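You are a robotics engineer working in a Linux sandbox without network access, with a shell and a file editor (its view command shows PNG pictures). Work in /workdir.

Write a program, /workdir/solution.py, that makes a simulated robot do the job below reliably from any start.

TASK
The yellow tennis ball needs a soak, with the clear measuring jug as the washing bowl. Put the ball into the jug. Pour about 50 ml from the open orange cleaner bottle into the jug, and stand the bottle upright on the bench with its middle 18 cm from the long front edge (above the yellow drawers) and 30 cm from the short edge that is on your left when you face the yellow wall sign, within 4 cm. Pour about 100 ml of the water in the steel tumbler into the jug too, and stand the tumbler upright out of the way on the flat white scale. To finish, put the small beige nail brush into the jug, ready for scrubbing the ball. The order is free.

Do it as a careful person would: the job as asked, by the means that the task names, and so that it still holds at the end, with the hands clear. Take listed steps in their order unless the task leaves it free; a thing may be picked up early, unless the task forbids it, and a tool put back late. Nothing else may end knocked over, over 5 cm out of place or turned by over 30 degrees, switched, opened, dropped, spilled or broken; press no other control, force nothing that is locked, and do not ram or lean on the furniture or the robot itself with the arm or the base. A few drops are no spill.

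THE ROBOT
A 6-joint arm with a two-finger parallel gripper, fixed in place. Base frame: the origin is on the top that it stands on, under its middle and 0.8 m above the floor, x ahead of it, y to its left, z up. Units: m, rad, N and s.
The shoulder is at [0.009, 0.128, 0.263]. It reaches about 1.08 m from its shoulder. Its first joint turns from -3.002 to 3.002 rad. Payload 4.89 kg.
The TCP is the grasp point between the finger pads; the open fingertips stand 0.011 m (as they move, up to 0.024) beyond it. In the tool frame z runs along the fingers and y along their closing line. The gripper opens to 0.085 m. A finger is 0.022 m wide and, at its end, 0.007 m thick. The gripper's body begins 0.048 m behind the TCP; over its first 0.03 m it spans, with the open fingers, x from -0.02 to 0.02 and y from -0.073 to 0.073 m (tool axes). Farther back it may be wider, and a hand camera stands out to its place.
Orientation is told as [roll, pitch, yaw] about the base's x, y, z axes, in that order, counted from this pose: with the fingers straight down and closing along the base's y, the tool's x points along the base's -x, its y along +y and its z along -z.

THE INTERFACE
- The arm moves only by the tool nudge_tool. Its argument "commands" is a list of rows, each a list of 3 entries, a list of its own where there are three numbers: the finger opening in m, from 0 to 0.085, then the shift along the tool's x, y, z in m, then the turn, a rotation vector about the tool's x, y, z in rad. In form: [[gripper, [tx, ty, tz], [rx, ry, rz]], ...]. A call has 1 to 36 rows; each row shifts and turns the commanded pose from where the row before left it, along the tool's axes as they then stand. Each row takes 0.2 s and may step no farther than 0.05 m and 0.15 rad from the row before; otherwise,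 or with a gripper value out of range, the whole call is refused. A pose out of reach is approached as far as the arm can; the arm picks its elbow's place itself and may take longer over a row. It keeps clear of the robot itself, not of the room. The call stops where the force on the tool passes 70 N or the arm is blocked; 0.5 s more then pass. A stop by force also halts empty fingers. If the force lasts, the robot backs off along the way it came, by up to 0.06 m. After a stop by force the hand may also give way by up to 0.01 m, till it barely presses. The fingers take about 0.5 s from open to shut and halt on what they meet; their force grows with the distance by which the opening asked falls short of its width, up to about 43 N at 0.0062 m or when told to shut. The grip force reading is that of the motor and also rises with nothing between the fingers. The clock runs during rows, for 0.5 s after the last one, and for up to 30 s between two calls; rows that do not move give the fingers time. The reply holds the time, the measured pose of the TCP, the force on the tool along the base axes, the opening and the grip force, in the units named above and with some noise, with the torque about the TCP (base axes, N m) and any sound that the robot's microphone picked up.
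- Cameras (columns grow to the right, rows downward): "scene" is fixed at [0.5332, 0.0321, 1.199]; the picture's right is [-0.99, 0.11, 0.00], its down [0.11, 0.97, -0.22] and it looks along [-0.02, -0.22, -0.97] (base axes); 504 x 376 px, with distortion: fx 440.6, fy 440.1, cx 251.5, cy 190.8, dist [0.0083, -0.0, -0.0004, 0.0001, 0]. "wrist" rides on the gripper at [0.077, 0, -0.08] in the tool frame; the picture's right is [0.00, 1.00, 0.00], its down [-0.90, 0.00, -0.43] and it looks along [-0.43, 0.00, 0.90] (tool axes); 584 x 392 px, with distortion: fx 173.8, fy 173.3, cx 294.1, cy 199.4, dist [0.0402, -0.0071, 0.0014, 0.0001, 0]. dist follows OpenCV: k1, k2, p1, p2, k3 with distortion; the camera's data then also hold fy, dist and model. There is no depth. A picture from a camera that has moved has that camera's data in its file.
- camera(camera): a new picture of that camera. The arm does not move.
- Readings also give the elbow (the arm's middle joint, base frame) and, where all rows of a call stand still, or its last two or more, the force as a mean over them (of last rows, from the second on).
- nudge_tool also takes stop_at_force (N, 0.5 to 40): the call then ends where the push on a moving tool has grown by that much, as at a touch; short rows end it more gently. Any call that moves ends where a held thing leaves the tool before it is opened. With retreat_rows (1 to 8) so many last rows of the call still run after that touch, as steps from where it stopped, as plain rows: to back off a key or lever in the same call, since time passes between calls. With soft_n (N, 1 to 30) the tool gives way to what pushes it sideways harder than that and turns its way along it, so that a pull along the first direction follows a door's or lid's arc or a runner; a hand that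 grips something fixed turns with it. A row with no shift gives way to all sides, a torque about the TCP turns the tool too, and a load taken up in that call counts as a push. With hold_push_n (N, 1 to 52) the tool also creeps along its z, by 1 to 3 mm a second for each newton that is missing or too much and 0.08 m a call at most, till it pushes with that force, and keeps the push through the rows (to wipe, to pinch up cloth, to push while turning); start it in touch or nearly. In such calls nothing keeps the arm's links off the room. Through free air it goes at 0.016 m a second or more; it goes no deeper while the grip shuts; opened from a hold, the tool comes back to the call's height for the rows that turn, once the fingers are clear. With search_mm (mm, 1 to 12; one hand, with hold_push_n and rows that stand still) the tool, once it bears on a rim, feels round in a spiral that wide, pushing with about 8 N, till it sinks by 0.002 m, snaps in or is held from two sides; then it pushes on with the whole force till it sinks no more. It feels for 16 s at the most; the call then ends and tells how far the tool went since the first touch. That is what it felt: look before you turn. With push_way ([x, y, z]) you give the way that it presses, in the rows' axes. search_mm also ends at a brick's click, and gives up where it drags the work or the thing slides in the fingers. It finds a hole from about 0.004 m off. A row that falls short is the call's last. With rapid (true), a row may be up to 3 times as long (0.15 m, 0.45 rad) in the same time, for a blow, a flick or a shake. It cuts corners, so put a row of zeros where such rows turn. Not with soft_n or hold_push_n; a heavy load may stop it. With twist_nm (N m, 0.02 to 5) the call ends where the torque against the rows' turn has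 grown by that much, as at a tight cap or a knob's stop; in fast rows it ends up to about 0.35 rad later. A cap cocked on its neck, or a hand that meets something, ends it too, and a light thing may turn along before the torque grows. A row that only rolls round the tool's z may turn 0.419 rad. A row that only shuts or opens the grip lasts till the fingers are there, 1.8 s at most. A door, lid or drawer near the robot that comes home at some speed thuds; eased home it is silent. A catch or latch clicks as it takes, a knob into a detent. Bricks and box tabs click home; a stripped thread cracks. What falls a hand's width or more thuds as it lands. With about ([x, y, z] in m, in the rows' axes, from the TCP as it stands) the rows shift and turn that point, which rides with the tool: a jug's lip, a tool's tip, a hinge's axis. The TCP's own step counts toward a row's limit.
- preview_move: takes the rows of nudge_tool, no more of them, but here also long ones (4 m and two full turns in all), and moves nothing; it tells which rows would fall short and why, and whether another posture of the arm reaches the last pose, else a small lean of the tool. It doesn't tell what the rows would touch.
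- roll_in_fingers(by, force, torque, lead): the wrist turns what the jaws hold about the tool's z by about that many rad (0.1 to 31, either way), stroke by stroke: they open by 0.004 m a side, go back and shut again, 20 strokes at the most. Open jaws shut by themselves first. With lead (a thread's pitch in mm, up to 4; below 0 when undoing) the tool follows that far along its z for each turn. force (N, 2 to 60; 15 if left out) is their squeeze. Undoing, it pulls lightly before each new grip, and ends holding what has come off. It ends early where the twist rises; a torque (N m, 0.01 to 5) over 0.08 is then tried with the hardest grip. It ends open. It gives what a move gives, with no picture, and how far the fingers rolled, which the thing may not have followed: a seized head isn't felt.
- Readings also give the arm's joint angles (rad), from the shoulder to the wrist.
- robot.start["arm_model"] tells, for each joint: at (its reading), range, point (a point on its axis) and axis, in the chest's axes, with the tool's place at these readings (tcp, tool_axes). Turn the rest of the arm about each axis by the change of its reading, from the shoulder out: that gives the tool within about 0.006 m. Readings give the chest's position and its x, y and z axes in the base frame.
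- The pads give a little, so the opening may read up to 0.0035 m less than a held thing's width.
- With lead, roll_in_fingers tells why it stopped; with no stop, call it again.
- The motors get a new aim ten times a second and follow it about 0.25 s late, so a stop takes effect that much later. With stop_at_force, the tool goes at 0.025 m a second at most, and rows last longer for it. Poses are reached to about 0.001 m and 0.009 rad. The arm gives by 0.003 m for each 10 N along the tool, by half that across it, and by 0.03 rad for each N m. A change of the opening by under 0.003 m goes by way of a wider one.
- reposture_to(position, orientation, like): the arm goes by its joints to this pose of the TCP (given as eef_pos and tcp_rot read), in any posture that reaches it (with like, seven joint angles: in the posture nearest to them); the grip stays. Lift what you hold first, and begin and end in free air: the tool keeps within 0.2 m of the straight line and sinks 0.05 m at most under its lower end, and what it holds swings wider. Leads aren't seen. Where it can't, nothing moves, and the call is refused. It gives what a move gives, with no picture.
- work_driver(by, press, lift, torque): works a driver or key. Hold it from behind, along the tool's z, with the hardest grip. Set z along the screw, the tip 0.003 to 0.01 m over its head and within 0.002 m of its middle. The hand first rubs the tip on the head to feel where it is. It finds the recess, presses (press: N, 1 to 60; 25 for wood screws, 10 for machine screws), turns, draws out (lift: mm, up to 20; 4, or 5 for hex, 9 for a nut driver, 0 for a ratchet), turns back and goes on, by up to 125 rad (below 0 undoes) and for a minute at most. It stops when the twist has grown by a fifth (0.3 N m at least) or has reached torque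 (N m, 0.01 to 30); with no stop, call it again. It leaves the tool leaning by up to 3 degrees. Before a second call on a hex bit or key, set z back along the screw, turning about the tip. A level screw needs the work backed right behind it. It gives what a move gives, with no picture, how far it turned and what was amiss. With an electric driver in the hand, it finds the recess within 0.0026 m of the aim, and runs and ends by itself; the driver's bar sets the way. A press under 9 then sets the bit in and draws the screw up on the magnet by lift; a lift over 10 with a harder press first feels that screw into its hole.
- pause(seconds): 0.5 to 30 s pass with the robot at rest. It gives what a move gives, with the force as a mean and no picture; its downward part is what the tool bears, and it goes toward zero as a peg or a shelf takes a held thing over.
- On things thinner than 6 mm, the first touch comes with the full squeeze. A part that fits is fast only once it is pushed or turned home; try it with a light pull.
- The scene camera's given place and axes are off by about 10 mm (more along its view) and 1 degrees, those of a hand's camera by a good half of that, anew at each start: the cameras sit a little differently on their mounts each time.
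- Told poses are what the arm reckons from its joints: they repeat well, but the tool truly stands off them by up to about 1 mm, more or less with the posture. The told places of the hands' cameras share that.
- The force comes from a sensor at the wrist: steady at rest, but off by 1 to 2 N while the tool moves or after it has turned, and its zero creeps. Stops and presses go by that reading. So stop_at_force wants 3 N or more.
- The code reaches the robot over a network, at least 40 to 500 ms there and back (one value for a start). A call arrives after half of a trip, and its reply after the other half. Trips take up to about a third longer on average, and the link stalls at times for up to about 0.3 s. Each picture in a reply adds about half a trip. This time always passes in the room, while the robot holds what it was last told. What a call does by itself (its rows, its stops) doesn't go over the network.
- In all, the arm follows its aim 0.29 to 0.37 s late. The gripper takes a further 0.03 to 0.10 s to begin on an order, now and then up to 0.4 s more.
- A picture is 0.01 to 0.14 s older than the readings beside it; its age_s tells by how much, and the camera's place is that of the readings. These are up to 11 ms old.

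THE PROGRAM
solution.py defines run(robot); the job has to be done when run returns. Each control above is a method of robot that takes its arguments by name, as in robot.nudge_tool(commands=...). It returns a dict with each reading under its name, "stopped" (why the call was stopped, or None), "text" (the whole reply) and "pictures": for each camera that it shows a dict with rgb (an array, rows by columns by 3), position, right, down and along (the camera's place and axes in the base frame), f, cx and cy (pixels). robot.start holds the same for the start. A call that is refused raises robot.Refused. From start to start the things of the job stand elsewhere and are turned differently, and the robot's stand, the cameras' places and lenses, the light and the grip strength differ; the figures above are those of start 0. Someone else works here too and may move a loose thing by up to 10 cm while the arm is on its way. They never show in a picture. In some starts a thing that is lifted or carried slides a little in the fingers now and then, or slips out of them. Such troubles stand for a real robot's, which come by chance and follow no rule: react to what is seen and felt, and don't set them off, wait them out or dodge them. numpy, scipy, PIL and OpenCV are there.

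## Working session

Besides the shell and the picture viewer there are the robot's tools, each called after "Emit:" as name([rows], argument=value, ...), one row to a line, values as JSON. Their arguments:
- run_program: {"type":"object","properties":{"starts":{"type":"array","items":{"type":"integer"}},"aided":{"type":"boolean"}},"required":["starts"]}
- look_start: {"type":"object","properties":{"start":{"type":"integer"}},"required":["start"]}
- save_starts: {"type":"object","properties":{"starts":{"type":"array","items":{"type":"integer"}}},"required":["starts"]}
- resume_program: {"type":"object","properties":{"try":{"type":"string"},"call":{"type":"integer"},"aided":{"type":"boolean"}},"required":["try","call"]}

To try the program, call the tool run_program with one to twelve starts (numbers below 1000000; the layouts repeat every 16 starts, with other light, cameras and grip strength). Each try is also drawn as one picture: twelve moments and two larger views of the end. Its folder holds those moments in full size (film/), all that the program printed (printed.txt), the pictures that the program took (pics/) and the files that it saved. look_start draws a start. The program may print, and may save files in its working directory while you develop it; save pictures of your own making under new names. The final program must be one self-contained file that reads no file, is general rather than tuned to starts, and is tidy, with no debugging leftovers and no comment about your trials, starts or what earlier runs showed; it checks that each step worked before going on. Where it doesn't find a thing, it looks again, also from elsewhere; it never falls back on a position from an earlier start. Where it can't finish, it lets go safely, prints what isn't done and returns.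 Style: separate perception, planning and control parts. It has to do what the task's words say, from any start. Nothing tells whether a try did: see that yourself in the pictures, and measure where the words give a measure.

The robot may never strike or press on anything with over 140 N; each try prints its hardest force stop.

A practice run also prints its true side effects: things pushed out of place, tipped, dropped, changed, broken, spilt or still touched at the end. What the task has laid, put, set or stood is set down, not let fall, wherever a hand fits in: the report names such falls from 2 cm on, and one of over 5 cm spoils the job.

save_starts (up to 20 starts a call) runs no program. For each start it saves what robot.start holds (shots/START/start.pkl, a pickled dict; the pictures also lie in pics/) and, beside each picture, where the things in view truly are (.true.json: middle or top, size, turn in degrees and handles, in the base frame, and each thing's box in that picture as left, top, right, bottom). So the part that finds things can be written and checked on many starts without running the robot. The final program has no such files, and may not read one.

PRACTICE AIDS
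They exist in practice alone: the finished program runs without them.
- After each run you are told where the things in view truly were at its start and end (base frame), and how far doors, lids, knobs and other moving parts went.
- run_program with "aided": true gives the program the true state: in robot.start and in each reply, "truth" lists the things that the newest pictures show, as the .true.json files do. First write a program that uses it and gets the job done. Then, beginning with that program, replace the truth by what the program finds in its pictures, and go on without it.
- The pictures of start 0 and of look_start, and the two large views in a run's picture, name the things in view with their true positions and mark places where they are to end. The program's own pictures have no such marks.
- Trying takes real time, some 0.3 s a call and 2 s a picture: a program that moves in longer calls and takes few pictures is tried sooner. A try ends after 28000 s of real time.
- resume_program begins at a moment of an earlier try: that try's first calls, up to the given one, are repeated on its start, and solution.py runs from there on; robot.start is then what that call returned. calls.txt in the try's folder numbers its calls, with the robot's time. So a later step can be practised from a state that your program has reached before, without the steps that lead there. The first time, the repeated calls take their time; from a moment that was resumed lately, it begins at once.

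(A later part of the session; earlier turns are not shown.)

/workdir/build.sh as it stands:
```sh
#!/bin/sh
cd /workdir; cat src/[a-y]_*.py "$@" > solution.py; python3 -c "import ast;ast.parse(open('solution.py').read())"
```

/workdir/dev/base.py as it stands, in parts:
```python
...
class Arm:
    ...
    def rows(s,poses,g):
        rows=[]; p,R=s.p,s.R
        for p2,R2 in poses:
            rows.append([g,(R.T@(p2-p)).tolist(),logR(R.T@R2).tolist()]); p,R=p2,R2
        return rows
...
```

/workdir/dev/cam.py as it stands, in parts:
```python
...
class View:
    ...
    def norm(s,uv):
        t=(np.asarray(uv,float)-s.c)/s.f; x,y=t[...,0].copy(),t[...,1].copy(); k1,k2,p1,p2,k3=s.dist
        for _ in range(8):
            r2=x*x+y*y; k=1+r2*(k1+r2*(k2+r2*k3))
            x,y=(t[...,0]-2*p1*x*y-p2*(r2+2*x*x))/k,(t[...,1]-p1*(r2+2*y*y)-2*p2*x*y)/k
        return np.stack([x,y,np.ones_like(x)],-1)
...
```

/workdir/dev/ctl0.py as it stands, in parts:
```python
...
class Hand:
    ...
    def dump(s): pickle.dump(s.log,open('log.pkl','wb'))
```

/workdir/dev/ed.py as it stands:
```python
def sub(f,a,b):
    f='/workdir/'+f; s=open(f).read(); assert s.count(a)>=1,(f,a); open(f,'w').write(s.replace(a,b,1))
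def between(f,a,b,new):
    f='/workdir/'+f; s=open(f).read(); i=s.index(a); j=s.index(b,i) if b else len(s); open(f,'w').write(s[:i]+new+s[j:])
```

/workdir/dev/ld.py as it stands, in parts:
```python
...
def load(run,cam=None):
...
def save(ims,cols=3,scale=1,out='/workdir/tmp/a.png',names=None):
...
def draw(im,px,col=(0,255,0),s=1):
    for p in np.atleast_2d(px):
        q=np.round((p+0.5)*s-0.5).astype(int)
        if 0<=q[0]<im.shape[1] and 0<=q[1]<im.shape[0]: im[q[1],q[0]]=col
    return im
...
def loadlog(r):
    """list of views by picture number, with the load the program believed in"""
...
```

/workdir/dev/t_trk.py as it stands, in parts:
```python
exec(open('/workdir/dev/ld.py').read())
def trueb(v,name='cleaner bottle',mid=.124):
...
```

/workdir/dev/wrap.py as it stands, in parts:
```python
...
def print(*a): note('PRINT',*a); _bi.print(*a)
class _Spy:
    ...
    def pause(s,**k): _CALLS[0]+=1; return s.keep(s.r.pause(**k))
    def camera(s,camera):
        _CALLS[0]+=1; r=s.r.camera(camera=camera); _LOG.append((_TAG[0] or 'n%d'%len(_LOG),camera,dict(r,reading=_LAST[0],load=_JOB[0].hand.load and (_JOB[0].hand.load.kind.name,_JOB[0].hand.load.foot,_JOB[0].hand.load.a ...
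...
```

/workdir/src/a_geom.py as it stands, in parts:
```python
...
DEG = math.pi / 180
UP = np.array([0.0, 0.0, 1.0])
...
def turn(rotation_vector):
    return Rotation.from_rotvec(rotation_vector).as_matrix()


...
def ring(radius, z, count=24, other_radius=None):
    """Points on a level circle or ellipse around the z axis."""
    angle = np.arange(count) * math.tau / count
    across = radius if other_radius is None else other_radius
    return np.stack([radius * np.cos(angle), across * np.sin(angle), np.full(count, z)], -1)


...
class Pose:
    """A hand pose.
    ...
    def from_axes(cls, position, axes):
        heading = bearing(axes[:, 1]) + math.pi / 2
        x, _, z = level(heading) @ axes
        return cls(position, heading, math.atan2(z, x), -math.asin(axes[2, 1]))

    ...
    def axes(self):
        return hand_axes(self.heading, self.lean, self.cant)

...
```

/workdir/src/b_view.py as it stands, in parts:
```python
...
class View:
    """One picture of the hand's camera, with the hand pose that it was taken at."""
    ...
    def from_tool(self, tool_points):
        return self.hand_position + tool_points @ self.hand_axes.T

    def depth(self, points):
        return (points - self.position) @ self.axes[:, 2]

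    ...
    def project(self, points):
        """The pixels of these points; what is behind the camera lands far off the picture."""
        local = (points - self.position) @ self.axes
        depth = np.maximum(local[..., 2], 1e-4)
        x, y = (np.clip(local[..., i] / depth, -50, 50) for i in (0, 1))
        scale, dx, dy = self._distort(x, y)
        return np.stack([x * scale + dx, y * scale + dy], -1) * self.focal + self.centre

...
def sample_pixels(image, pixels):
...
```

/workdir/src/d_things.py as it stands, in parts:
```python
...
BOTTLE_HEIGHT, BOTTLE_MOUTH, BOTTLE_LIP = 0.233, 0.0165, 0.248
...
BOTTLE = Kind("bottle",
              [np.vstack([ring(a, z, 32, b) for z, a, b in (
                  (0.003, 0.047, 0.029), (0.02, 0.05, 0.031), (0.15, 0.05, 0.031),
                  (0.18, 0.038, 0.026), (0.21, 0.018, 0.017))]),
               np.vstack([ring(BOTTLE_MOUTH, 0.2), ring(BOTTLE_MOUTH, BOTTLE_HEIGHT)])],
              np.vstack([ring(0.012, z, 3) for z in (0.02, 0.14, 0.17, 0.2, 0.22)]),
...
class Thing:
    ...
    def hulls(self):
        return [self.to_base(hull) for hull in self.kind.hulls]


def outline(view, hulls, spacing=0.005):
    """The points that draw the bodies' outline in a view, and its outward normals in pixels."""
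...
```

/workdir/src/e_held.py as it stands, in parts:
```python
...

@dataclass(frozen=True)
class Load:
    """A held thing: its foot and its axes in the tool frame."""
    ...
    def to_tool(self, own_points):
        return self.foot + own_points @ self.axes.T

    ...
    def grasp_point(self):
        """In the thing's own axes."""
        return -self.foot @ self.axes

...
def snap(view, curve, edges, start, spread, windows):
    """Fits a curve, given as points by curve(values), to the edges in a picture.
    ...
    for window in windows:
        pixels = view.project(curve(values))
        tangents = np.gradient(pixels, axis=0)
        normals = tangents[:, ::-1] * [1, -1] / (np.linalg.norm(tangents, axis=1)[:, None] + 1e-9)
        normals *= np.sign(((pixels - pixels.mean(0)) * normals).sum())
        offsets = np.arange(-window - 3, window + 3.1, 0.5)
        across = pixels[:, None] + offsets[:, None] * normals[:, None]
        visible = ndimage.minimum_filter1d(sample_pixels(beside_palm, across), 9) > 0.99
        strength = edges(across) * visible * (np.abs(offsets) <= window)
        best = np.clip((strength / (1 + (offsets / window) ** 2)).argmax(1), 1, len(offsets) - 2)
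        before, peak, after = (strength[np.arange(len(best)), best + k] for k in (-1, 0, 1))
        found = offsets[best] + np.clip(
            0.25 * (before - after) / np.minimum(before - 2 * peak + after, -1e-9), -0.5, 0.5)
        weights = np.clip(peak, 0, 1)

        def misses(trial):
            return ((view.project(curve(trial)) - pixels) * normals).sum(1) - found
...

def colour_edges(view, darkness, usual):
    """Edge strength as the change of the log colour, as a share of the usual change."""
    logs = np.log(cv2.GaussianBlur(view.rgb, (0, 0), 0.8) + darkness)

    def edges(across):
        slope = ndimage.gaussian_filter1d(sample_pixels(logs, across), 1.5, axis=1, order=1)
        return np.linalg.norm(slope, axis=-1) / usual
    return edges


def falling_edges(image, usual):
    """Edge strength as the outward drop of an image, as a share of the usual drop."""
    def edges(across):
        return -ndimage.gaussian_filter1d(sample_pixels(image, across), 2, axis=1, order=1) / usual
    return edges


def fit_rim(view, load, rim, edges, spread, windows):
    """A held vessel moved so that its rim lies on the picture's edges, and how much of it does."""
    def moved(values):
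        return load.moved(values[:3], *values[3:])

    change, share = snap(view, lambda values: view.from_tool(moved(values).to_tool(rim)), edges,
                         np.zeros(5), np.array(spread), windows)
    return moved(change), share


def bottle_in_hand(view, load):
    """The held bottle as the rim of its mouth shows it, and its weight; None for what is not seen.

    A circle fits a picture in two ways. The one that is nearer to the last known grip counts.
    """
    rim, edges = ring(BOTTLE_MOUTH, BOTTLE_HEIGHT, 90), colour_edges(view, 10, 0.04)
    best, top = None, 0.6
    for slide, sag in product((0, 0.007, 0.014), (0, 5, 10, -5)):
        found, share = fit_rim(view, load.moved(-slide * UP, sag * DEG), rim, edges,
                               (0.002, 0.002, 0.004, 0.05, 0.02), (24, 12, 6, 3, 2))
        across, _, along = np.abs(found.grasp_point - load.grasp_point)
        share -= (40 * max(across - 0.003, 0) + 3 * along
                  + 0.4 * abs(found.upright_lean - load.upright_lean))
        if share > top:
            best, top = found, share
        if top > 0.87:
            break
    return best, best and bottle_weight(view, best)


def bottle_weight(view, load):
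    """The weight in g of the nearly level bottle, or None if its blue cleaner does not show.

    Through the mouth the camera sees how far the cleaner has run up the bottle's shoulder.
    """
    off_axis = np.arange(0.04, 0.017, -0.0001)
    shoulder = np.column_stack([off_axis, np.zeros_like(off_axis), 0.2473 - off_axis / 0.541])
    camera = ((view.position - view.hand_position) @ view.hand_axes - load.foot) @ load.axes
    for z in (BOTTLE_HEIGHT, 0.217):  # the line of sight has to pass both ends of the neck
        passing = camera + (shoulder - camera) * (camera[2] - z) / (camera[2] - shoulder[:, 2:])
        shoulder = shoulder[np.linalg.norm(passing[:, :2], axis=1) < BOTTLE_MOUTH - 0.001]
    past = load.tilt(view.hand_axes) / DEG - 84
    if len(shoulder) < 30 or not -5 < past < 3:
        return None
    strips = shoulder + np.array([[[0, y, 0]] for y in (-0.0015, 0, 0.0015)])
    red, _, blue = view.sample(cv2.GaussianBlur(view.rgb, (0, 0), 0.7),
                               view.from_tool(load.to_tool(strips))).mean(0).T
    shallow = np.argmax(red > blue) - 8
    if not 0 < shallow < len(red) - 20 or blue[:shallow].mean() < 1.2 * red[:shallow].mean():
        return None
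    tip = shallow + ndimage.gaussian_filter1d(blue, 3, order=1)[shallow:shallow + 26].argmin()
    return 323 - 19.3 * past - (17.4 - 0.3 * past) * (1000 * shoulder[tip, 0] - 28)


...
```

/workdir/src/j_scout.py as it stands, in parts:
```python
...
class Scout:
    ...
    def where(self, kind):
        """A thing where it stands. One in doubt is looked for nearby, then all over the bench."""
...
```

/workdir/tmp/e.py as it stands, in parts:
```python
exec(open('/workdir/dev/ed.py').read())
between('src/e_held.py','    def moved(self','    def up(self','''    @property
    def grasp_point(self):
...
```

View /workdir/tmp/a.png

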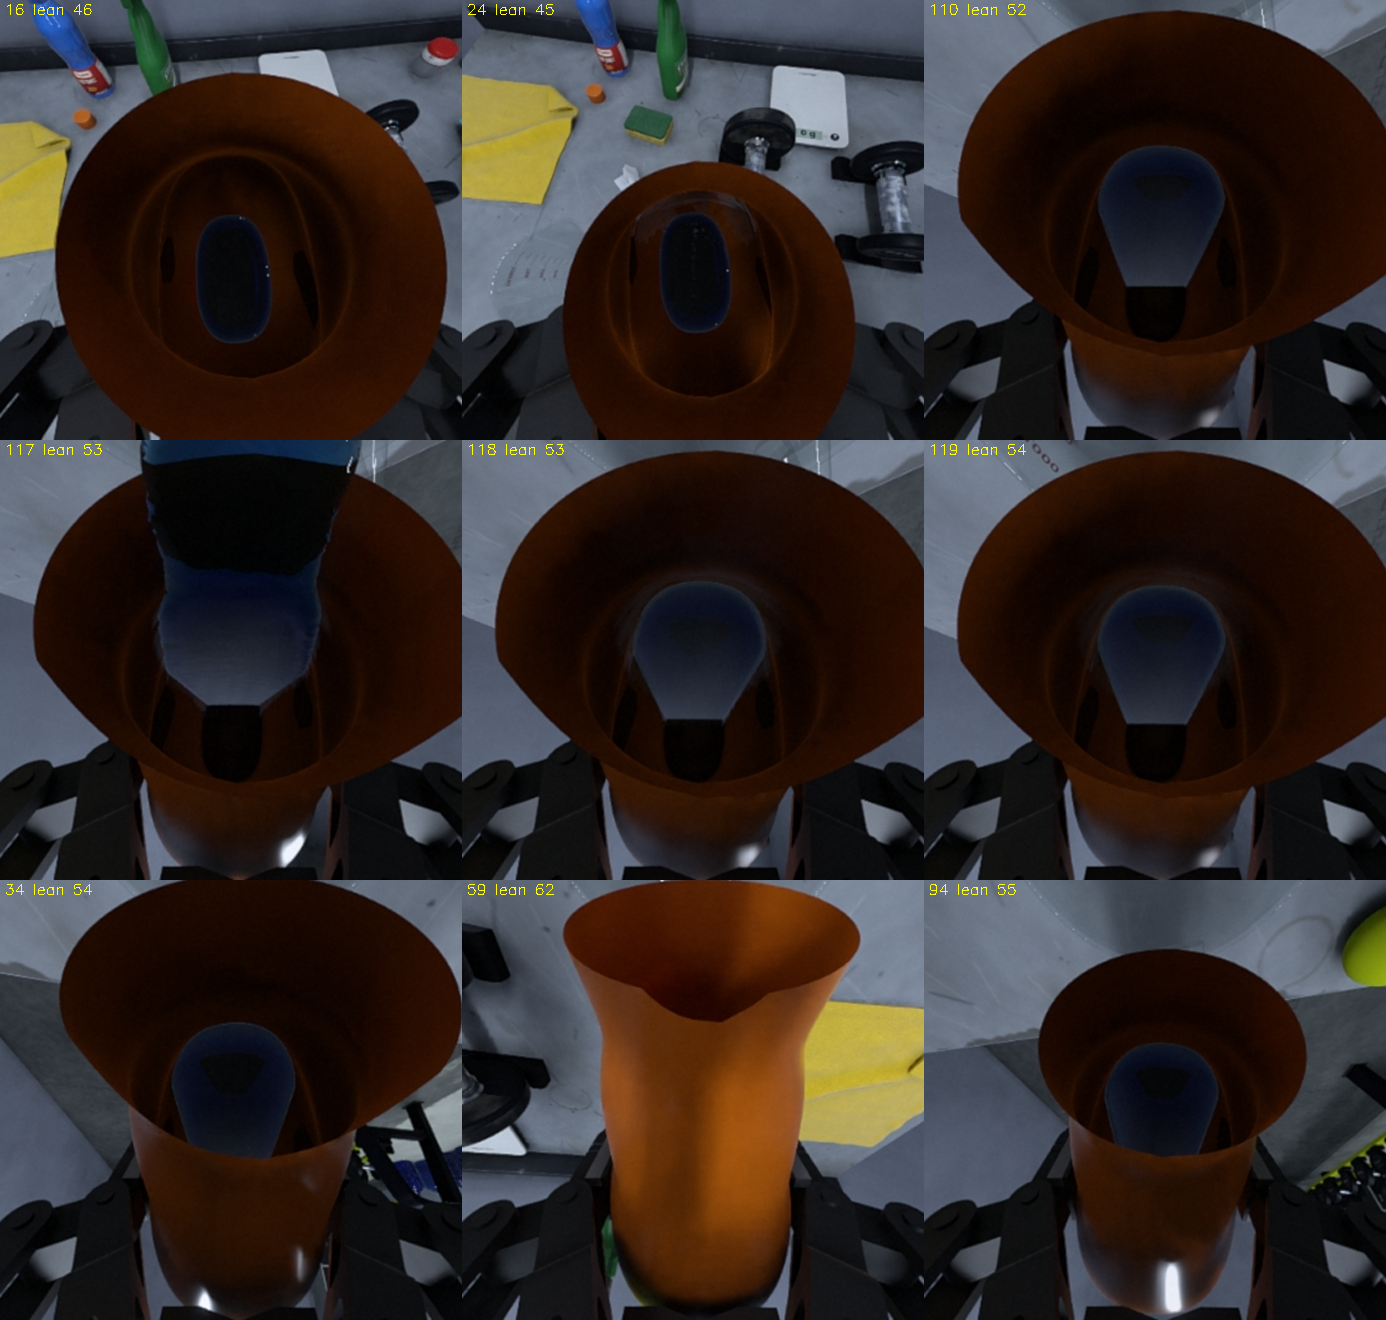

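```bash
cd /workdir && cat > dev/x6.py <<'E'


def run(robot):
    import pickle
    r = robot.start
    print(r['text'][:600])
    for i in range(2):
        r = robot.pause(seconds=1)
        print(r['time'], r['eef_pos'], r['gripper_width'], r['grip_force'], r['wrist_force'], r['stopped'])
    r = robot.camera(camera='wrist'); print([t for t in r['truth'] if 'cleaner' in t['name']])
    robot.camera(camera='scene')
E
./build.sh dev/x6.py
```

```text
(no output)
```

Emit:
resume_program(try="024_start12", call=192, aided=true)

```text
start 12: the program ran to its end; ended at 407 s after 4 calls; force stops 0; side effects: floor cleaner is still touched; picture: runs/025_start12/film.png
truly, at the start (base frame, m): tennis ball middle [0.581, 0.077, 0.033], turned 50.0 degrees; measuring jug middle [0.77, -0.035, 0.073], turned 90.0 degrees; cleaner bottle middle [0.6, -0.08, 0.124], turned 90.0 degrees; cleaning bench top top [0.58, -0.24, 0.0], turned 90.0 degrees; steel tumbler middle [0.406, -0.015, 0.053], turned -149.0 degrees; kitchen scale pan top [0.4, -0.518, 0.018], turned -180.0 degrees; nail brush middle [0.513, -0.047, 0.017], turned -77.0 degrees; spray bottle trigger middle [0.72, -0.483, 0.225], turned to -0.0 degrees (shut 0.0, open 20.0); short five kilo dumbbell middle [0.52, -0.26, 0.073], turned -180.0 degrees; kitchen scale tare button middle [0.345, -0.414, 0.019], slid to -0.0 (shut 0.0, open 0.002); short two and a half kilo dumbbell middle [0.28, -0.26, 0.059], turned -180.0 degrees; kitchen scale middle [0.4, -0.5, 0.009], turned -180.0 degrees; surface spray bottle middle [0.72, -0.52, 0.135], turned -90.0 degrees
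truly, at the end (base frame, m): measuring jug middle [0.77, -0.035, 0.073], turned 90.0 degrees; cleaner bottle middle [0.595, -0.096, 0.205], turned -116.0 degrees; cleaning bench top top [0.58, -0.24, 0.0], turned 90.0 degrees; steel tumbler middle [0.406, -0.015, 0.053], turned -149.0 degrees; kitchen scale pan top [0.4, -0.518, 0.018], turned -180.0 degrees; nail brush middle [0.513, -0.047, 0.017], turned -77.0 degrees; short five kilo dumbbell middle [0.52, -0.26, 0.073], turned -180.0 degrees; drawn wet wipe middle [0.743, -0.226, 0.013], its own corners [[0.76, -0.233, 0.0], [0.733, -0.197, 0.001], [0.758, -0.276, 0.002], [0.797, -0.239, 0.0]], 19% lying open; spray bottle trigger middle [0.72, -0.483, 0.225], turned to -0.0 degrees (shut 0.0, open 20.0); short two and a half kilo dumbbell middle [0.28, -0.26, 0.059], turned -180.0 degrees
truly, parts that move: spray bottle trigger turns from 0 (shut) to 20 (open) degrees: -0 at the start, -0 to -0 on the way, -0 at the end; kitchen scale tare button slides from 0 (shut) to 2 (open) mm: -0 at the start, -0 to -0 on the way, -0 at the end; bench wipes pack lid turns from 0 (shut) to 150 (open) degrees: -0 at the start, -0 to -0 on the way, -0 at the end
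time: 403.3
eef_pos: [0.599, -0.0897, 0.3259]
tcp_rot: [-0.005, 1.012, 1.082]
wrist_force: [-0.2, 0.0, -4.3]
moment: [-0.01, 0.03, 0.04]
gripper_width: 0.0336
grip_force: 42.7
joint angles: [-0.066, 0.429, 0.0, 1.508, 1.363, 2.459, -0.871]
elbow: [0.2371, -0.005, 0.649]
joints allow a turn about the tool's z of: [3.84, -2.094]
chest position: [0.0001, 0.0, 0.263]
chest axes: [[1.0, 0.0, -0.0001], [0.0, 1.0, 0.0], [0.0001, 0.0, 1.0]]
405.0 [0.599, -0.0897, 0.3258] 0.0336 43.2 [0.0, 0.6, -5.0] None
406.6 [0.599, -0.0897, 0.3258] 0.0336 42.7 [0.1, 0.1, -4.8] None
[{'name': 'cleaner bottle', 'centre': [0.595, -0.096, 0.205], 'size': [0.1, 0.062, 0.248], 'yaw': -116.0, 'tilt': 0, 'foot_top_z': [0.081, 0.329]}]
```

```bash
cd /workdir && cat > dev/t_b0.py <<'E'
exec(open('/workdir/dev/ld.py').read())
# dataset of all in-hand bottle views with truth
D=[]
for r in ['019_start%d'%i for i in (2,5,13)]+['022_start%d'%i for i in (13,8,12,3,10,15,6)]+['024_start%d'%i for i in (1,12,4,9)]:
    V,b=loadlog(r); g=-1; was=False
    for k,v in enumerate(V):
        held=bool(v.load and v.load.kind is BOTTLE)
        if held and not was: g+=1; L0=v.load
        was=held
        t=v.truth.get('cleaner bottle')
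        if held and t:
            D.append(dict(run=r,k=k,g=g,tag=v.tag,L0=(L0.foot,L0.axes),L=(v.load.foot,v.load.axes),c=np.array(t['centre']),tilt=t['tilt'],yaw=t['yaw'],ftz=t['foot_top_z'],
                          v=dict(v.__dict__,camera=None,clear=None,load=None,truth=None,rgb=v.rgb.astype(np.uint8))))
pickle.dump(D,open('/workdir/tmp/bot.pkl','wb')); print(len(D))
E
cat > dev/bot.py <<'E'
exec(open('/workdir/dev/ld.py').read())
class R: pass
def bdata():
    out=[]
    for d in pickle.load(open('/workdir/tmp/bot.pkl','rb')):
        x=R(); x.__dict__=d; v=View.__new__(View); v.__dict__=d['v']; x.v=v
        x.L0=Load(BOTTLE,*x.L0); x.L=Load(BOTTLE,*x.L); P=Pose.from_axes(v.hand_position,v.hand_axes); x.P=P
        tl=x.tilt*DEG
        if x.tilt<20: tl=min((tl,-tl),key=lambda t:abs(P.lean+t-x.L0.upright_lean))
        x.lean=(P.lean+tl)/DEG; x.lean0=x.L0.upright_lean/DEG
        A=P.axes.T@turn(P.heading*UP)@turn([0,tl,0]); x.T=Load(BOTTLE,P.to_tool(x.c)-A[:,2]*.124,A)
        x.name='%s#%d'%(x.run.replace('_start','/'),x.k); out.append(x)
    return out
def fl(v):
    w=View.__new__(View); w.__dict__=dict(v.__dict__,rgb=v.rgb.astype(np.float32)); return w
E
python3 dev/t_b0.py; cat > tmp/v.py <<'E'
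exec(open('/workdir/dev/bot.py').read())
D=bdata(); ims=[];names=[]
pick=[('022/13',0),('022/13',84),('022/10',62),('022/15',82),('024/4',0),('024/9',84)]
for r,t in pick:
    x=min([x for x in D if x.name.startswith(r+'#') and (r[:3]=='022' or x.g==(4 if t else 1))],key=lambda x:abs(x.tilt-t)); v=fl(x.v); L,_=bottle_in_hand(v,x.L); L=L or x.L
    im=255*(v.rgb/255)**.6; P,_=outline(v,[v.from_tool(h) for h in L.hulls()],.004); im=draw(im,v.project(P)); ims.append(im[:,110:480]); names.append('%s %.0f t%d'%(x.name,x.lean,x.tilt))
save(ims,3,scale=1.3,names=names)
E
python3 tmp/v.py
```

```text
660
```

View /workdir/tmp/a.png

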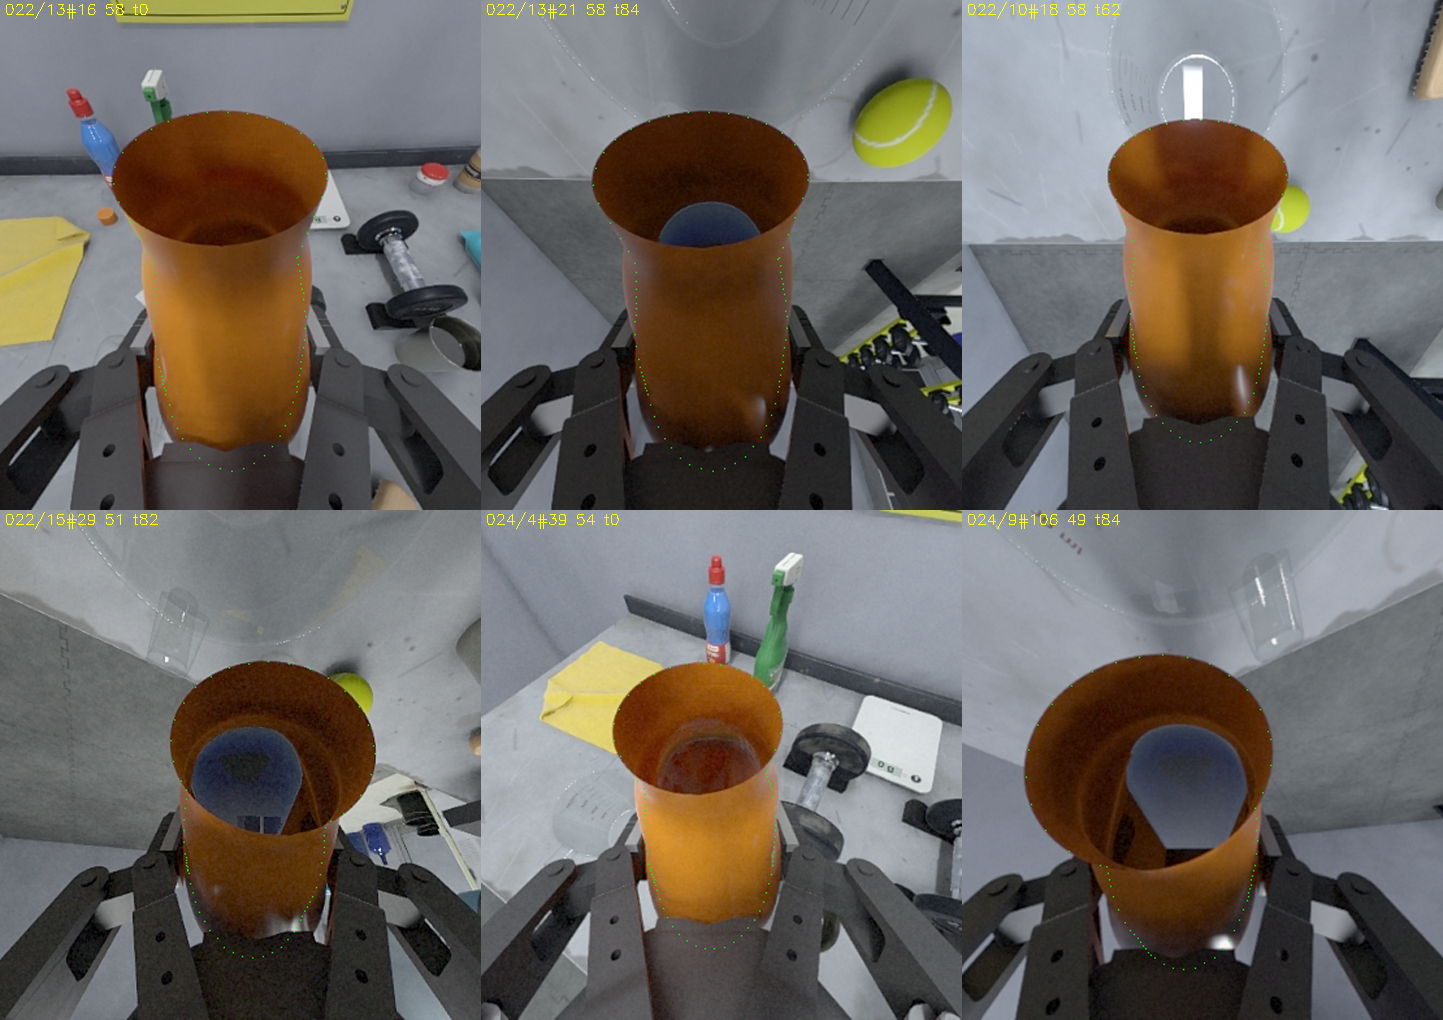

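```bash
cd /workdir && cat > tmp/e1.py <<'E'
exec(open('/workdir/dev/ed.py').read())
between('src/e_held.py',"def colour_edges(view","def falling_edges","")
between('src/e_held.py',"def bottle_in_hand(view, load):","def bottle_weight(",'''def bottle_in_hand(view, load, standing):
    """The held bottle as the far rim of its mouth shows it, and its weight; None if not seen.

    While it stands it is upright, and only its place between the flat pads is open. After that
    it can slide down and swing about them.
    """
    rim = np.roll(ring(BOTTLE_MOUTH, BOTTLE_HEIGHT, 120), 36, 0)[:73]
    red, green, _ = cv2.split(np.log(cv2.GaussianBlur(view.rgb, (0, 0), 0.8) + 10))
    edges = falling_edges(red - green, 0.05)
    spread = (0.004, 0.003, 0.004, 0, 0) if standing else (0, 0.002, 0.004, 0.05, 0)
    best, top = None, 0.45
    for slide, sag in product((0, 0.008, 0.02, 0.035), (0,) if standing else (0, 7, 14, -7)):
        found, share = fit_rim(view, load.moved(-slide * UP, sag * DEG), rim, edges, spread,
                               (30, 14, 6, 3))
        if share > top + 0.02:
            best, top = found, share
        if top > 0.8:
            break
    return best, best and bottle_weight(view, best)


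''')
between('src/e_held.py','    """A held vessel moved so that its rim','def bottle_in_hand','''    """A held vessel moved so that its rim lies on the picture's edges, and how much of it does.

    The spread tells how freely it shifts along its three axes, pitches and rolls.
    """
    def moved(values):
        change = values * spread
        return load.moved(change[:3], *change[3:])

    values, share = snap(view, lambda values: view.from_tool(moved(values).to_tool(rim)), edges,
                         np.zeros(5), np.ones(5), windows)
    return moved(values), share


''')
sub('src/e_held.py',"        strength = edges(across) * visible","        visible &= view.depth(curve(values))[:, None] > NEAREST_SIGHT\n        strength = edges(across) * visible")
sub('src/e_held.py',"@dataclass(frozen=True)\nclass Load:","NEAREST_SIGHT = 0.031  # the camera does not show what is nearer\n\n\n@dataclass(frozen=True)\nclass Load:")
E
python3 tmp/e1.py; cat > dev/t_b1.py <<'E'
exec(open('/workdir/dev/bot.py').read())
import itertools
D=bdata(); OUT={}; t0=time.time()
for (r,g),G in itertools.groupby(D,lambda x:(x.run,x.g)):
    G=list(G); L=G[0].L0; rows=[]
    for i,x in enumerate(G):
        M,w=bottle_in_hand(fl(x.v),L,i==0); L=M or L; OUT[x.name]=(L.foot,L.axes,w)
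        rows.append((x.tilt,L.upright_lean/DEG,x.lean,L.grasp_point[2]*1e3,x.T.grasp_point[2]*1e3,M is None,x.T.grasp_point[0]*1e3-L.grasp_point[0]*1e3))
    a=np.array(rows); hi=a[a[:,0]>70]
    if len(hi): print('%-7s g%d lean0 %.0f n%2d lost %d | tilted: est %.2f sd %.2f true %.2f err %+.2f | dz %+.1f max %.0f dx %+.1f | end z %.0f/%.0f'%(r.replace('_start','/'),g,G[0].lean0,len(a),a[:,5].sum(),hi[:,1].mean(),hi[:,1].std(),hi[:,2].mean(),(hi[:,1]-hi[:,2]).mean(),(a[:,3]-a[:,4]).mean(),np.abs(a[:,3]-a[:,4]).max(),hi[:,6].mean(),a[-1,3],a[-1,4]))
pickle.dump(OUT,open('/workdir/tmp/botfit.pkl','wb')); print(time.time()-t0)
E
python3 dev/t_b1.py
```

```text
019/2   g0 lean0 58 n16 lost 0 | tilted: est 60.72 sd 0.21 true 58.02 err +2.71 | dz -1.3 max 2 dx -3.1 | end z 147/147
019/5   g0 lean0 58 n15 lost 0 | tilted: est 58.21 sd 0.26 true 58.05 err +0.16 | dz -1.4 max 2 dx -1.0 | end z 148/148
019/13  g0 lean0 58 n38 lost 0 | tilted: est 46.33 sd 0.76 true 45.40 err +0.93 | dz -1.1 max 13 dx -1.0 | end z 152/154
022/13  g0 lean0 58 n23 lost 0 | tilted: est 58.32 sd 0.26 true 58.10 err +0.22 | dz -2.3 max 3 dx -1.2 | end z 158/159
022/8   g0 lean0 58 n15 lost 0 | tilted: est 57.08 sd 1.49 true 58.21 err -1.13 | dz -1.9 max 3 dx -2.1 | end z 147/148
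022/12  g0 lean0 58 n15 lost 0 | tilted: est 62.17 sd 1.62 true 57.84 err +4.33 | dz -1.3 max 4 dx -2.3 | end z 160/156
022/3   g0 lean0 58 n23 lost 0 | tilted: est 60.27 sd 0.25 true 58.34 err +1.93 | dz -1.7 max 2 dx -2.8 | end z 148/148
022/10  g0 lean0 58 n15 lost 0 | tilted: est 59.78 sd 0.24 true 57.78 err +2.00 | dz -0.5 max 1 dx -2.8 | end z 149/148
022/15  g1 lean0 58 n23 lost 0 | tilted: est 51.75 sd 0.13 true 50.95 err +0.79 | dz -2.0 max 3 dx -2.1 | end z 148/149
022/6   g0 lean0 58 n16 lost 0 | tilted: est 60.29 sd 0.16 true 58.03 err +2.26 | dz -1.4 max 2 dx -2.7 | end z 147/148
024/1   g0 lean0 46 n11 lost 5 | tilted: est 47.76 sd 3.05 true 36.75 err +11.01 | dz +9.8 max 26 dx +0.8 | end z 179/155
024/1   g1 lean0 54 n11 lost 0 | tilted: est 53.45 sd 0.49 true 52.76 err +0.68 | dz -0.1 max 1 dx -0.0 | end z 150/150
024/1   g2 lean0 62 n11 lost 0 | tilted: est 59.39 sd 0.10 true 58.45 err +0.94 | dz -0.3 max 1 dx -0.6 | end z 149/148
024/1   g3 lean0 58 n11 lost 0 | tilted: est 55.70 sd 0.07 true 54.89 err +0.81 | dz -0.2 max 1 dx -1.3 | end z 156/156
024/1   g4 lean0 50 n19 lost 0 | tilted: est 50.87 sd 2.49 true 48.72 err +2.15 | dz +0.1 max 4 dx -0.6 | end z 150/149
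024/1   g5 lean0 58 n10 lost 0 | tilted: est 59.92 sd 0.24 true 58.49 err +1.43 | dz +0.1 max 1 dx -1.7 | end z 148/148
024/1   g6 lean0 46 n10 lost 0 | tilted: est 45.96 sd 0.20 true 44.42 err +1.54 | dz +0.6 max 6 dx -0.6 | end z 158/152
024/1   g7 lean0 54 n10 lost 0 | tilted: est 55.68 sd 0.39 true 53.77 err +1.91 | dz -0.1 max 1 dx -1.9 | end z 149/148
024/12  g0 lean0 46 n11 lost 1 | tilted: est 51.92 sd 2.96 true 45.72 err +6.19 | dz +0.3 max 6 dx -2.4 | end z 168/162
024/12  g1 lean0 54 n11 lost 8 | tilted: est 54.00 sd 0.00 true 54.06 err -0.06 | dz +0.2 max 1 dx -3.1 | end z 147/148
024/12  g2 lean0 62 n11 lost 0 | tilted: est 60.85 sd 0.54 true 62.22 err -1.36 | dz -1.3 max 2 dx -3.8 | end z 148/149
024/12  g3 lean0 58 n11 lost 0 | tilted: est 57.27 sd 0.24 true 55.11 err +2.16 | dz -1.5 max 2 dx -2.3 | end z 156/158
024/12  g4 lean0 50 n79 lost 4 | tilted: est 50.69 sd 7.12 true 47.81 err +2.88 | dz -2.0 max 8 dx -0.9 | end z 165/166
024/12  g5 lean0 58 n10 lost 0 | tilted: est 60.18 sd 0.20 true 55.28 err +4.90 | dz -0.8 max 3 dx -2.6 | end z 152/153
024/12  g6 lean0 46 n10 lost 6 | tilted: est 53.45 sd 3.71 true 45.84 err +7.60 | dz -0.5 max 4 dx -2.4 | end z 153/156
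024/12  g7 lean0 54 n10 lost 1 | tilted: est 63.10 sd 3.94 true 54.00 err +9.11 | dz -0.9 max 2 dx -2.6 | end z 149/149
024/4   g0 lean0 46 n11 lost 0 | tilted: est 47.08 sd 0.13 true 45.62 err +1.46 | dz -2.2 max 3 dx -2.4 | end z 148/150
024/4   g1 lean0 54 n11 lost 0 | tilted: est 54.97 sd 0.07 true 54.06 err +0.91 | dz -2.1 max 3 dx -1.8 | end z 148/150
024/4   g2 lean0 62 n11 lost 0 | tilted: est 63.32 sd 0.14 true 62.10 err +1.22 | dz -1.9 max 3 dx -2.1 | end z 147/148
024/4   g3 lean0 58 n11 lost 0 | tilted: est 50.82 sd 0.08 true 50.28 err +0.53 | dz -2.5 max 4 dx -1.0 | end z 155/156
024/4   g4 lean0 50 n19 lost 0 | tilted: est 49.72 sd 0.15 true 48.69 err +1.03 | dz -3.0 max 4 dx -1.7 | end z 149/151
024/4   g5 lean0 58 n10 lost 0 | tilted: est 58.49 sd 0.13 true 58.15 err +0.34 | dz -2.1 max 3 dx -1.5 | end z 147/148
024/4   g6 lean0 46 n10 lost 0 | tilted: est 45.27 sd 0.08 true 44.96 err +0.32 | dz -2.4 max 3 dx -0.8 | end z 152/154
024/4   g7 lean0 54 n10 lost 0 | tilted: est 54.08 sd 0.11 true 53.12 err +0.96 | dz -2.5 max 4 dx -2.0 | end z 148/149
024/9   g0 lean0 46 n11 lost 0 | tilted: est 37.90 sd 0.16 true 37.70 err +0.20 | dz -1.6 max 3 dx -0.0 | end z 160/160
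024/9   g1 lean0 54 n11 lost 0 | tilted: est 53.41 sd 0.11 true 53.52 err -0.11 | dz -1.0 max 2 dx +0.0 | end z 154/154
024/9   g2 lean0 62 n11 lost 0 | tilted: est 63.13 sd 0.12 true 62.55 err +0.58 | dz -0.7 max 2 dx -1.7 | end z 148/148
024/9   g3 lean0 58 n22 lost 0 | tilted: est 55.98 sd 8.55 true 37.71 err +18.27 | dz +9.8 max 26 dx +3.0 | end z 188/169
024/9   g4 lean0 50 n20 lost 0 | tilted: est 49.29 sd 0.13 true 48.76 err +0.53 | dz -1.6 max 2 dx -0.6 | end z 157/157
024/9   g5 lean0 58 n10 lost 0 | tilted: est 59.99 sd 0.11 true 57.68 err +2.31 | dz -1.2 max 2 dx -2.8 | end z 151/151
024/9   g6 lean0 46 n10 lost 0 | tilted: est 46.97 sd 0.16 true 45.84 err +1.13 | dz -1.2 max 2 dx -0.7 | end z 153/153
024/9   g7 lean0 54 n10 lost 0 | tilted: est 55.41 sd 0.17 true 54.33 err +1.08 | dz -1.2 max 2 dx -1.6 | end z 148/149
65.08235383033752
```

```bash
cd /workdir && cat > tmp/v.py <<'E'
exec(open('/workdir/dev/bot.py').read())
D=bdata(); F=pickle.load(open('/workdir/tmp/botfit.pkl','rb')); ims=[];names=[]
for r in ('022/10#','019/2#'):
  for x in [x for x in D if x.name.startswith(r)][:6]+[x for x in D if x.name.startswith(r)][-2:]:
    L=Load(BOTTLE,*F[x.name][:2]); m=lambda L:(L.to_tool(.233*UP)*1e3).round(1)
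    print(x.name,'tilt',x.tilt,'hand lean %.1f'%(x.P.lean/DEG),'est %.1f'%(L.upright_lean/DEG),'mouth est',m(L),'true',m(x.T),x.ftz)
    if x.k in (16,17,21) : v=fl(x.v); im=255*(v.rgb/255)**.6; ims.append(draw(im,v.project(v.from_tool(L.to_tool(ring(BOTTLE_MOUTH,.233,60)))))[40:260,170:420]); names.append(x.name)
save(ims,3,scale=1.6,names=names)
E
python3 tmp/v.py
```

```text
022/10#16 tilt 0 hand lean 57.7 est 58.0 mouth est [ 73.4   1.2 -41.8] true [ 75.2   0.1 -39.6] [0.169, 0.418]
022/10#17 tilt 49 hand lean 8.6 est 59.2 mouth est [ 74.4   1.2 -40.3] true [ 74.5  -0.5 -40.2] [0.136, 0.376]
022/10#18 tilt 62 hand lean -4.0 est 59.4 mouth est [ 74.8   1.3 -40.3] true [ 75.1   0.1 -38.9] [0.139, 0.346]
022/10#19 tilt 76 hand lean -17.8 est 59.6 mouth est [ 75.3   1.4 -40.2] true [ 75.6  -0.8 -39.1] [0.138, 0.299]
022/10#20 tilt 82 hand lean -24.3 est 59.9 mouth est [ 75.4   1.3 -39.8] true [ 74.9  -0.5 -40. ] [0.14, 0.276]
022/10#21 tilt 84 hand lean -26.0 est 60.1 mouth est [ 75.4   1.3 -39.5] true [ 74.8  -0.5 -39.3] [0.14, 0.269]
022/10#29 tilt 0 hand lean 58.0 est 58.4 mouth est [ 73.7   1.7 -41.3] true [ 75.5   0.2 -39.4] [0.169, 0.418]
022/10#30 tilt 0 hand lean 57.5 est 57.9 mouth est [ 73.3   1.6 -41.9] true [ 74.4   0.8 -41.1] [0.05, 0.299]
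019/2#16 tilt 0 hand lean 57.9 est 58.0 mouth est [ 75.    0.  -42.6] true [ 76.4   0.  -39.3] [0.171, 0.419]
019/2#17 tilt 59 hand lean -1.4 est 60.3 mouth est [ 76.8   0.6 -39.6] true [ 75.4   0.1 -39.8] [0.138, 0.349]
019/2#18 tilt 70 hand lean -11.8 est 60.9 mouth est [ 77.2   0.1 -38.7] true [ 76.   -0.4 -39.1] [0.14, 0.318]
019/2#19 tilt 78 hand lean -19.8 est 61.0 mouth est [ 77.6   0.2 -38.9] true [ 76.9   0.1 -39.1] [0.141, 0.29]
019/2#20 tilt 82 hand lean -24.0 est 60.8 mouth est [ 77.6   0.3 -39.2] true [ 76.4  -0.  -39.2] [0.142, 0.275]
019/2#21 tilt 84 hand lean -25.6 est 60.8 mouth est [ 77.4   0.4 -39.2] true [ 76.1   0.2 -38.7] [0.143, 0.269]
019/2#30 tilt 0 hand lean 58.1 est 58.9 mouth est [ 75.3  -0.4 -41.2] true [ 75.4  -0.9 -39.4] [0.168, 0.417]
019/2#31 tilt 0 hand lean 58.1 est 59.6 mouth est [ 75.8   0.3 -40.3] true [ 76.5  -0.5 -39.9] [0.05, 0.298]
```

View /workdir/tmp/a.png

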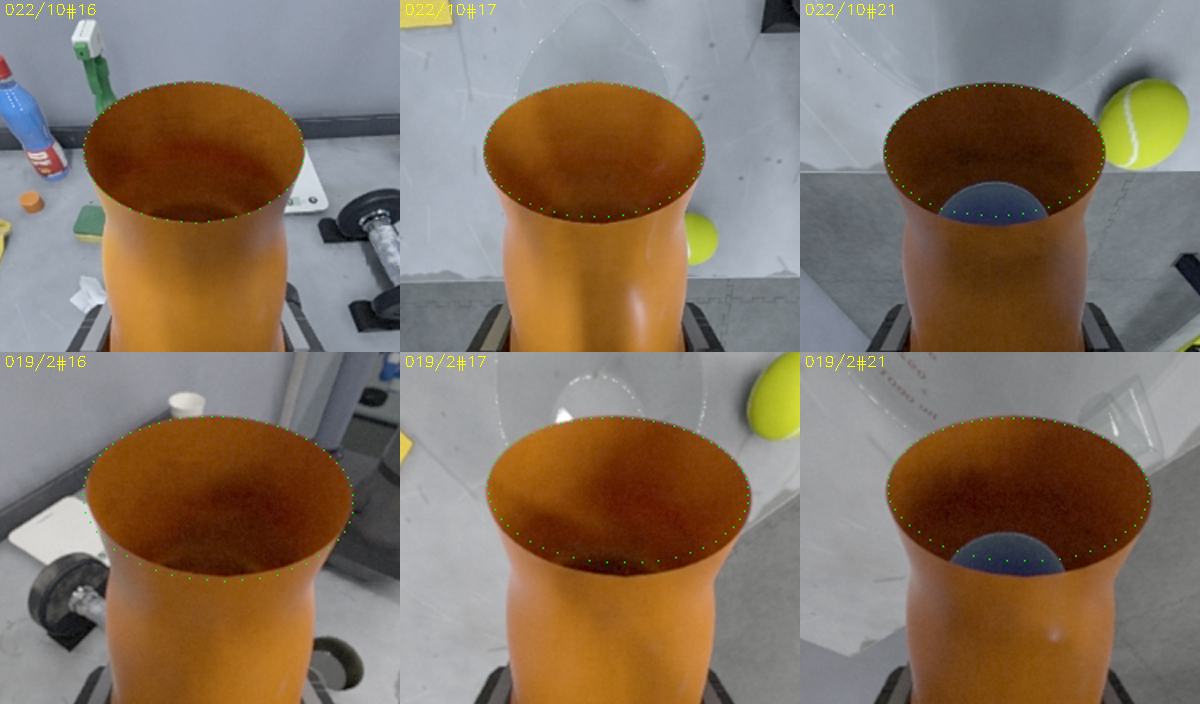

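```bash
cd /workdir && cat > tmp/e1.py <<'E'
exec(open('/workdir/dev/ed.py').read())
between('src/e_held.py',"    rim = np.roll(ring(BOTTLE_MOUTH","    spread = (0.004, 0.003",'''    rim = ring(BOTTLE_MOUTH, BOTTLE_HEIGHT, 120)
    edges = mouth_edges(view, rim[:, 0] > -0.3 * BOTTLE_MOUTH)
''')
sub('src/e_held.py',"def fit_rim(",'''def mouth_edges(view, far):
    """Edge strength as the end of the orange on the far rows, and as any change on the others."""
    rgb = cv2.GaussianBlur(view.rgb, (0, 0), 0.8)

    def edges(across):
        colours = sample_pixels(rgb, across)
        orange = np.percentile(colours[..., 0] - colours[..., 1], 75, axis=1).clip(15, None)
        slope = ndimage.gaussian_filter1d(colours, 1.5, axis=1, order=1) / orange[:, None, None]
        return np.where(far[:, None], slope[..., 1] - slope[..., 0],
                        np.linalg.norm(slope, axis=-1)) / 0.06
    return edges


def fit_rim(''')
sub('src/e_held.py',"as the far rim of its mouth","as the rim of its mouth")
E
python3 tmp/e1.py; python3 dev/t_b1.py
```

```text
019/2   g0 lean0 58 n16 lost 0 | tilted: est 59.70 sd 0.07 true 58.02 err +1.68 | dz -1.4 max 2 dx -2.5 | end z 147/147
019/5   g0 lean0 58 n15 lost 0 | tilted: est 58.25 sd 0.15 true 58.05 err +0.19 | dz -1.6 max 2 dx -1.3 | end z 148/148
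019/13  g0 lean0 58 n38 lost 0 | tilted: est 46.33 sd 0.75 true 45.40 err +0.93 | dz -1.1 max 13 dx -0.9 | end z 152/154
022/13  g0 lean0 58 n23 lost 0 | tilted: est 58.30 sd 0.15 true 58.10 err +0.21 | dz -2.5 max 4 dx -1.4 | end z 159/159
022/8   g0 lean0 58 n15 lost 0 | tilted: est 57.25 sd 1.51 true 58.21 err -0.96 | dz -1.9 max 3 dx -1.9 | end z 147/148
022/12  g0 lean0 58 n15 lost 0 | tilted: est 60.80 sd 1.03 true 57.84 err +2.96 | dz -1.5 max 5 dx -2.1 | end z 155/156
022/3   g0 lean0 58 n23 lost 0 | tilted: est 60.06 sd 0.21 true 58.34 err +1.72 | dz -1.8 max 3 dx -2.7 | end z 148/148
022/10  g0 lean0 58 n15 lost 0 | tilted: est 58.98 sd 0.09 true 57.78 err +1.20 | dz -0.9 max 2 dx -2.8 | end z 148/148
022/15  g1 lean0 58 n23 lost 0 | tilted: est 51.82 sd 0.10 true 50.95 err +0.86 | dz -2.3 max 3 dx -2.4 | end z 147/149
022/6   g0 lean0 58 n16 lost 0 | tilted: est 60.06 sd 0.18 true 58.03 err +2.03 | dz -1.5 max 3 dx -2.5 | end z 147/148
024/1   g0 lean0 46 n11 lost 1 | tilted: est 60.71 sd 2.50 true 36.75 err +23.95 | dz +19.9 max 26 dx +0.8 | end z 179/155
024/1   g1 lean0 54 n11 lost 0 | tilted: est 53.75 sd 0.22 true 52.76 err +0.99 | dz -0.2 max 1 dx -0.3 | end z 149/150
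024/1   g2 lean0 62 n11 lost 0 | tilted: est 59.51 sd 0.12 true 58.45 err +1.06 | dz -0.3 max 1 dx -0.7 | end z 149/148
024/1   g3 lean0 58 n11 lost 0 | tilted: est 55.47 sd 0.07 true 54.89 err +0.58 | dz -0.3 max 1 dx -1.1 | end z 156/156
024/1   g4 lean0 50 n19 lost 1 | tilted: est 51.06 sd 2.92 true 48.72 err +2.33 | dz +0.9 max 4 dx +0.7 | end z 150/149
024/1   g5 lean0 58 n10 lost 0 | tilted: est 59.68 sd 0.23 true 58.49 err +1.19 | dz -0.0 max 1 dx -1.5 | end z 148/148
024/1   g6 lean0 46 n10 lost 2 | tilted: est 45.44 sd 0.16 true 44.42 err +1.02 | dz +0.2 max 1 dx +0.3 | end z 153/152
024/1   g7 lean0 54 n10 lost 0 | tilted: est 55.51 sd 0.19 true 53.77 err +1.74 | dz +0.0 max 1 dx -1.5 | end z 149/148
024/12  g0 lean0 46 n11 lost 3 | tilted: est 48.04 sd 0.13 true 45.72 err +2.31 | dz +5.5 max 12 dx -2.4 | end z 162/162
024/12  g1 lean0 54 n11 lost 8 | tilted: est 54.00 sd 0.00 true 54.06 err -0.06 | dz +0.2 max 1 dx -3.1 | end z 147/148
024/12  g2 lean0 62 n11 lost 0 | tilted: est 61.20 sd 0.24 true 62.22 err -1.02 | dz -1.0 max 2 dx -2.4 | end z 148/149
024/12  g3 lean0 58 n11 lost 0 | tilted: est 56.96 sd 0.22 true 55.11 err +1.85 | dz -1.6 max 3 dx -2.0 | end z 156/158
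024/12  g4 lean0 50 n79 lost 11 | tilted: est 47.77 sd 2.86 true 47.81 err -0.04 | dz +0.6 max 13 dx -0.9 | end z 165/166
024/12  g5 lean0 58 n10 lost 0 | tilted: est 59.42 sd 0.30 true 55.28 err +4.14 | dz -0.7 max 1 dx -2.3 | end z 153/153
024/12  g6 lean0 46 n10 lost 3 | tilted: est 46.37 sd 0.17 true 45.84 err +0.53 | dz +11.0 max 14 dx -1.4 | end z 164/156
024/12  g7 lean0 54 n10 lost 1 | tilted: est 61.96 sd 3.56 true 54.00 err +7.97 | dz -0.9 max 2 dx -2.6 | end z 149/149
024/4   g0 lean0 46 n11 lost 0 | tilted: est 46.77 sd 0.12 true 45.62 err +1.15 | dz -2.5 max 3 dx -2.2 | end z 148/150
024/4   g1 lean0 54 n11 lost 0 | tilted: est 54.87 sd 0.07 true 54.06 err +0.82 | dz -2.6 max 4 dx -2.3 | end z 148/150
024/4   g2 lean0 62 n11 lost 0 | tilted: est 62.57 sd 0.09 true 62.10 err +0.47 | dz -2.2 max 4 dx -2.2 | end z 147/148
024/4   g3 lean0 58 n11 lost 0 | tilted: est 50.73 sd 0.06 true 50.28 err +0.45 | dz -3.0 max 4 dx -1.2 | end z 155/156
024/4   g4 lean0 50 n19 lost 0 | tilted: est 49.70 sd 0.10 true 48.69 err +1.01 | dz -3.4 max 5 dx -1.9 | end z 149/151
024/4   g5 lean0 58 n10 lost 0 | tilted: est 58.71 sd 0.07 true 58.15 err +0.57 | dz -2.5 max 4 dx -2.2 | end z 147/148
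024/4   g6 lean0 46 n10 lost 0 | tilted: est 45.29 sd 0.07 true 44.96 err +0.34 | dz -2.8 max 4 dx -0.9 | end z 151/154
024/4   g7 lean0 54 n10 lost 0 | tilted: est 53.80 sd 0.07 true 53.12 err +0.68 | dz -2.9 max 4 dx -2.2 | end z 147/149
024/9   g0 lean0 46 n11 lost 0 | tilted: est 38.04 sd 0.15 true 37.70 err +0.34 | dz -1.8 max 3 dx -0.1 | end z 160/160
024/9   g1 lean0 54 n11 lost 0 | tilted: est 53.52 sd 0.11 true 53.52 err +0.00 | dz -1.2 max 2 dx -0.3 | end z 154/154
024/9   g2 lean0 62 n11 lost 0 | tilted: est 62.82 sd 0.09 true 62.55 err +0.27 | dz -0.9 max 2 dx -1.9 | end z 148/148
024/9   g3 lean0 58 n22 lost 0 | tilted: est 35.62 sd 1.24 true 37.71 err -2.09 | dz -0.8 max 7 dx +3.8 | end z 167/169
024/9   g4 lean0 50 n20 lost 0 | tilted: est 49.77 sd 0.15 true 48.76 err +1.01 | dz -1.8 max 3 dx -1.2 | end z 157/157
024/9   g5 lean0 58 n10 lost 0 | tilted: est 59.09 sd 0.08 true 57.68 err +1.40 | dz -1.4 max 2 dx -2.6 | end z 151/151
024/9   g6 lean0 46 n10 lost 0 | tilted: est 46.98 sd 0.14 true 45.84 err +1.15 | dz -1.5 max 2 dx -0.7 | end z 153/153
024/9   g7 lean0 54 n10 lost 0 | tilted: est 55.63 sd 0.17 true 54.33 err +1.30 | dz -1.4 max 2 dx -2.1 | end z 148/149
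97.67435240745544
```

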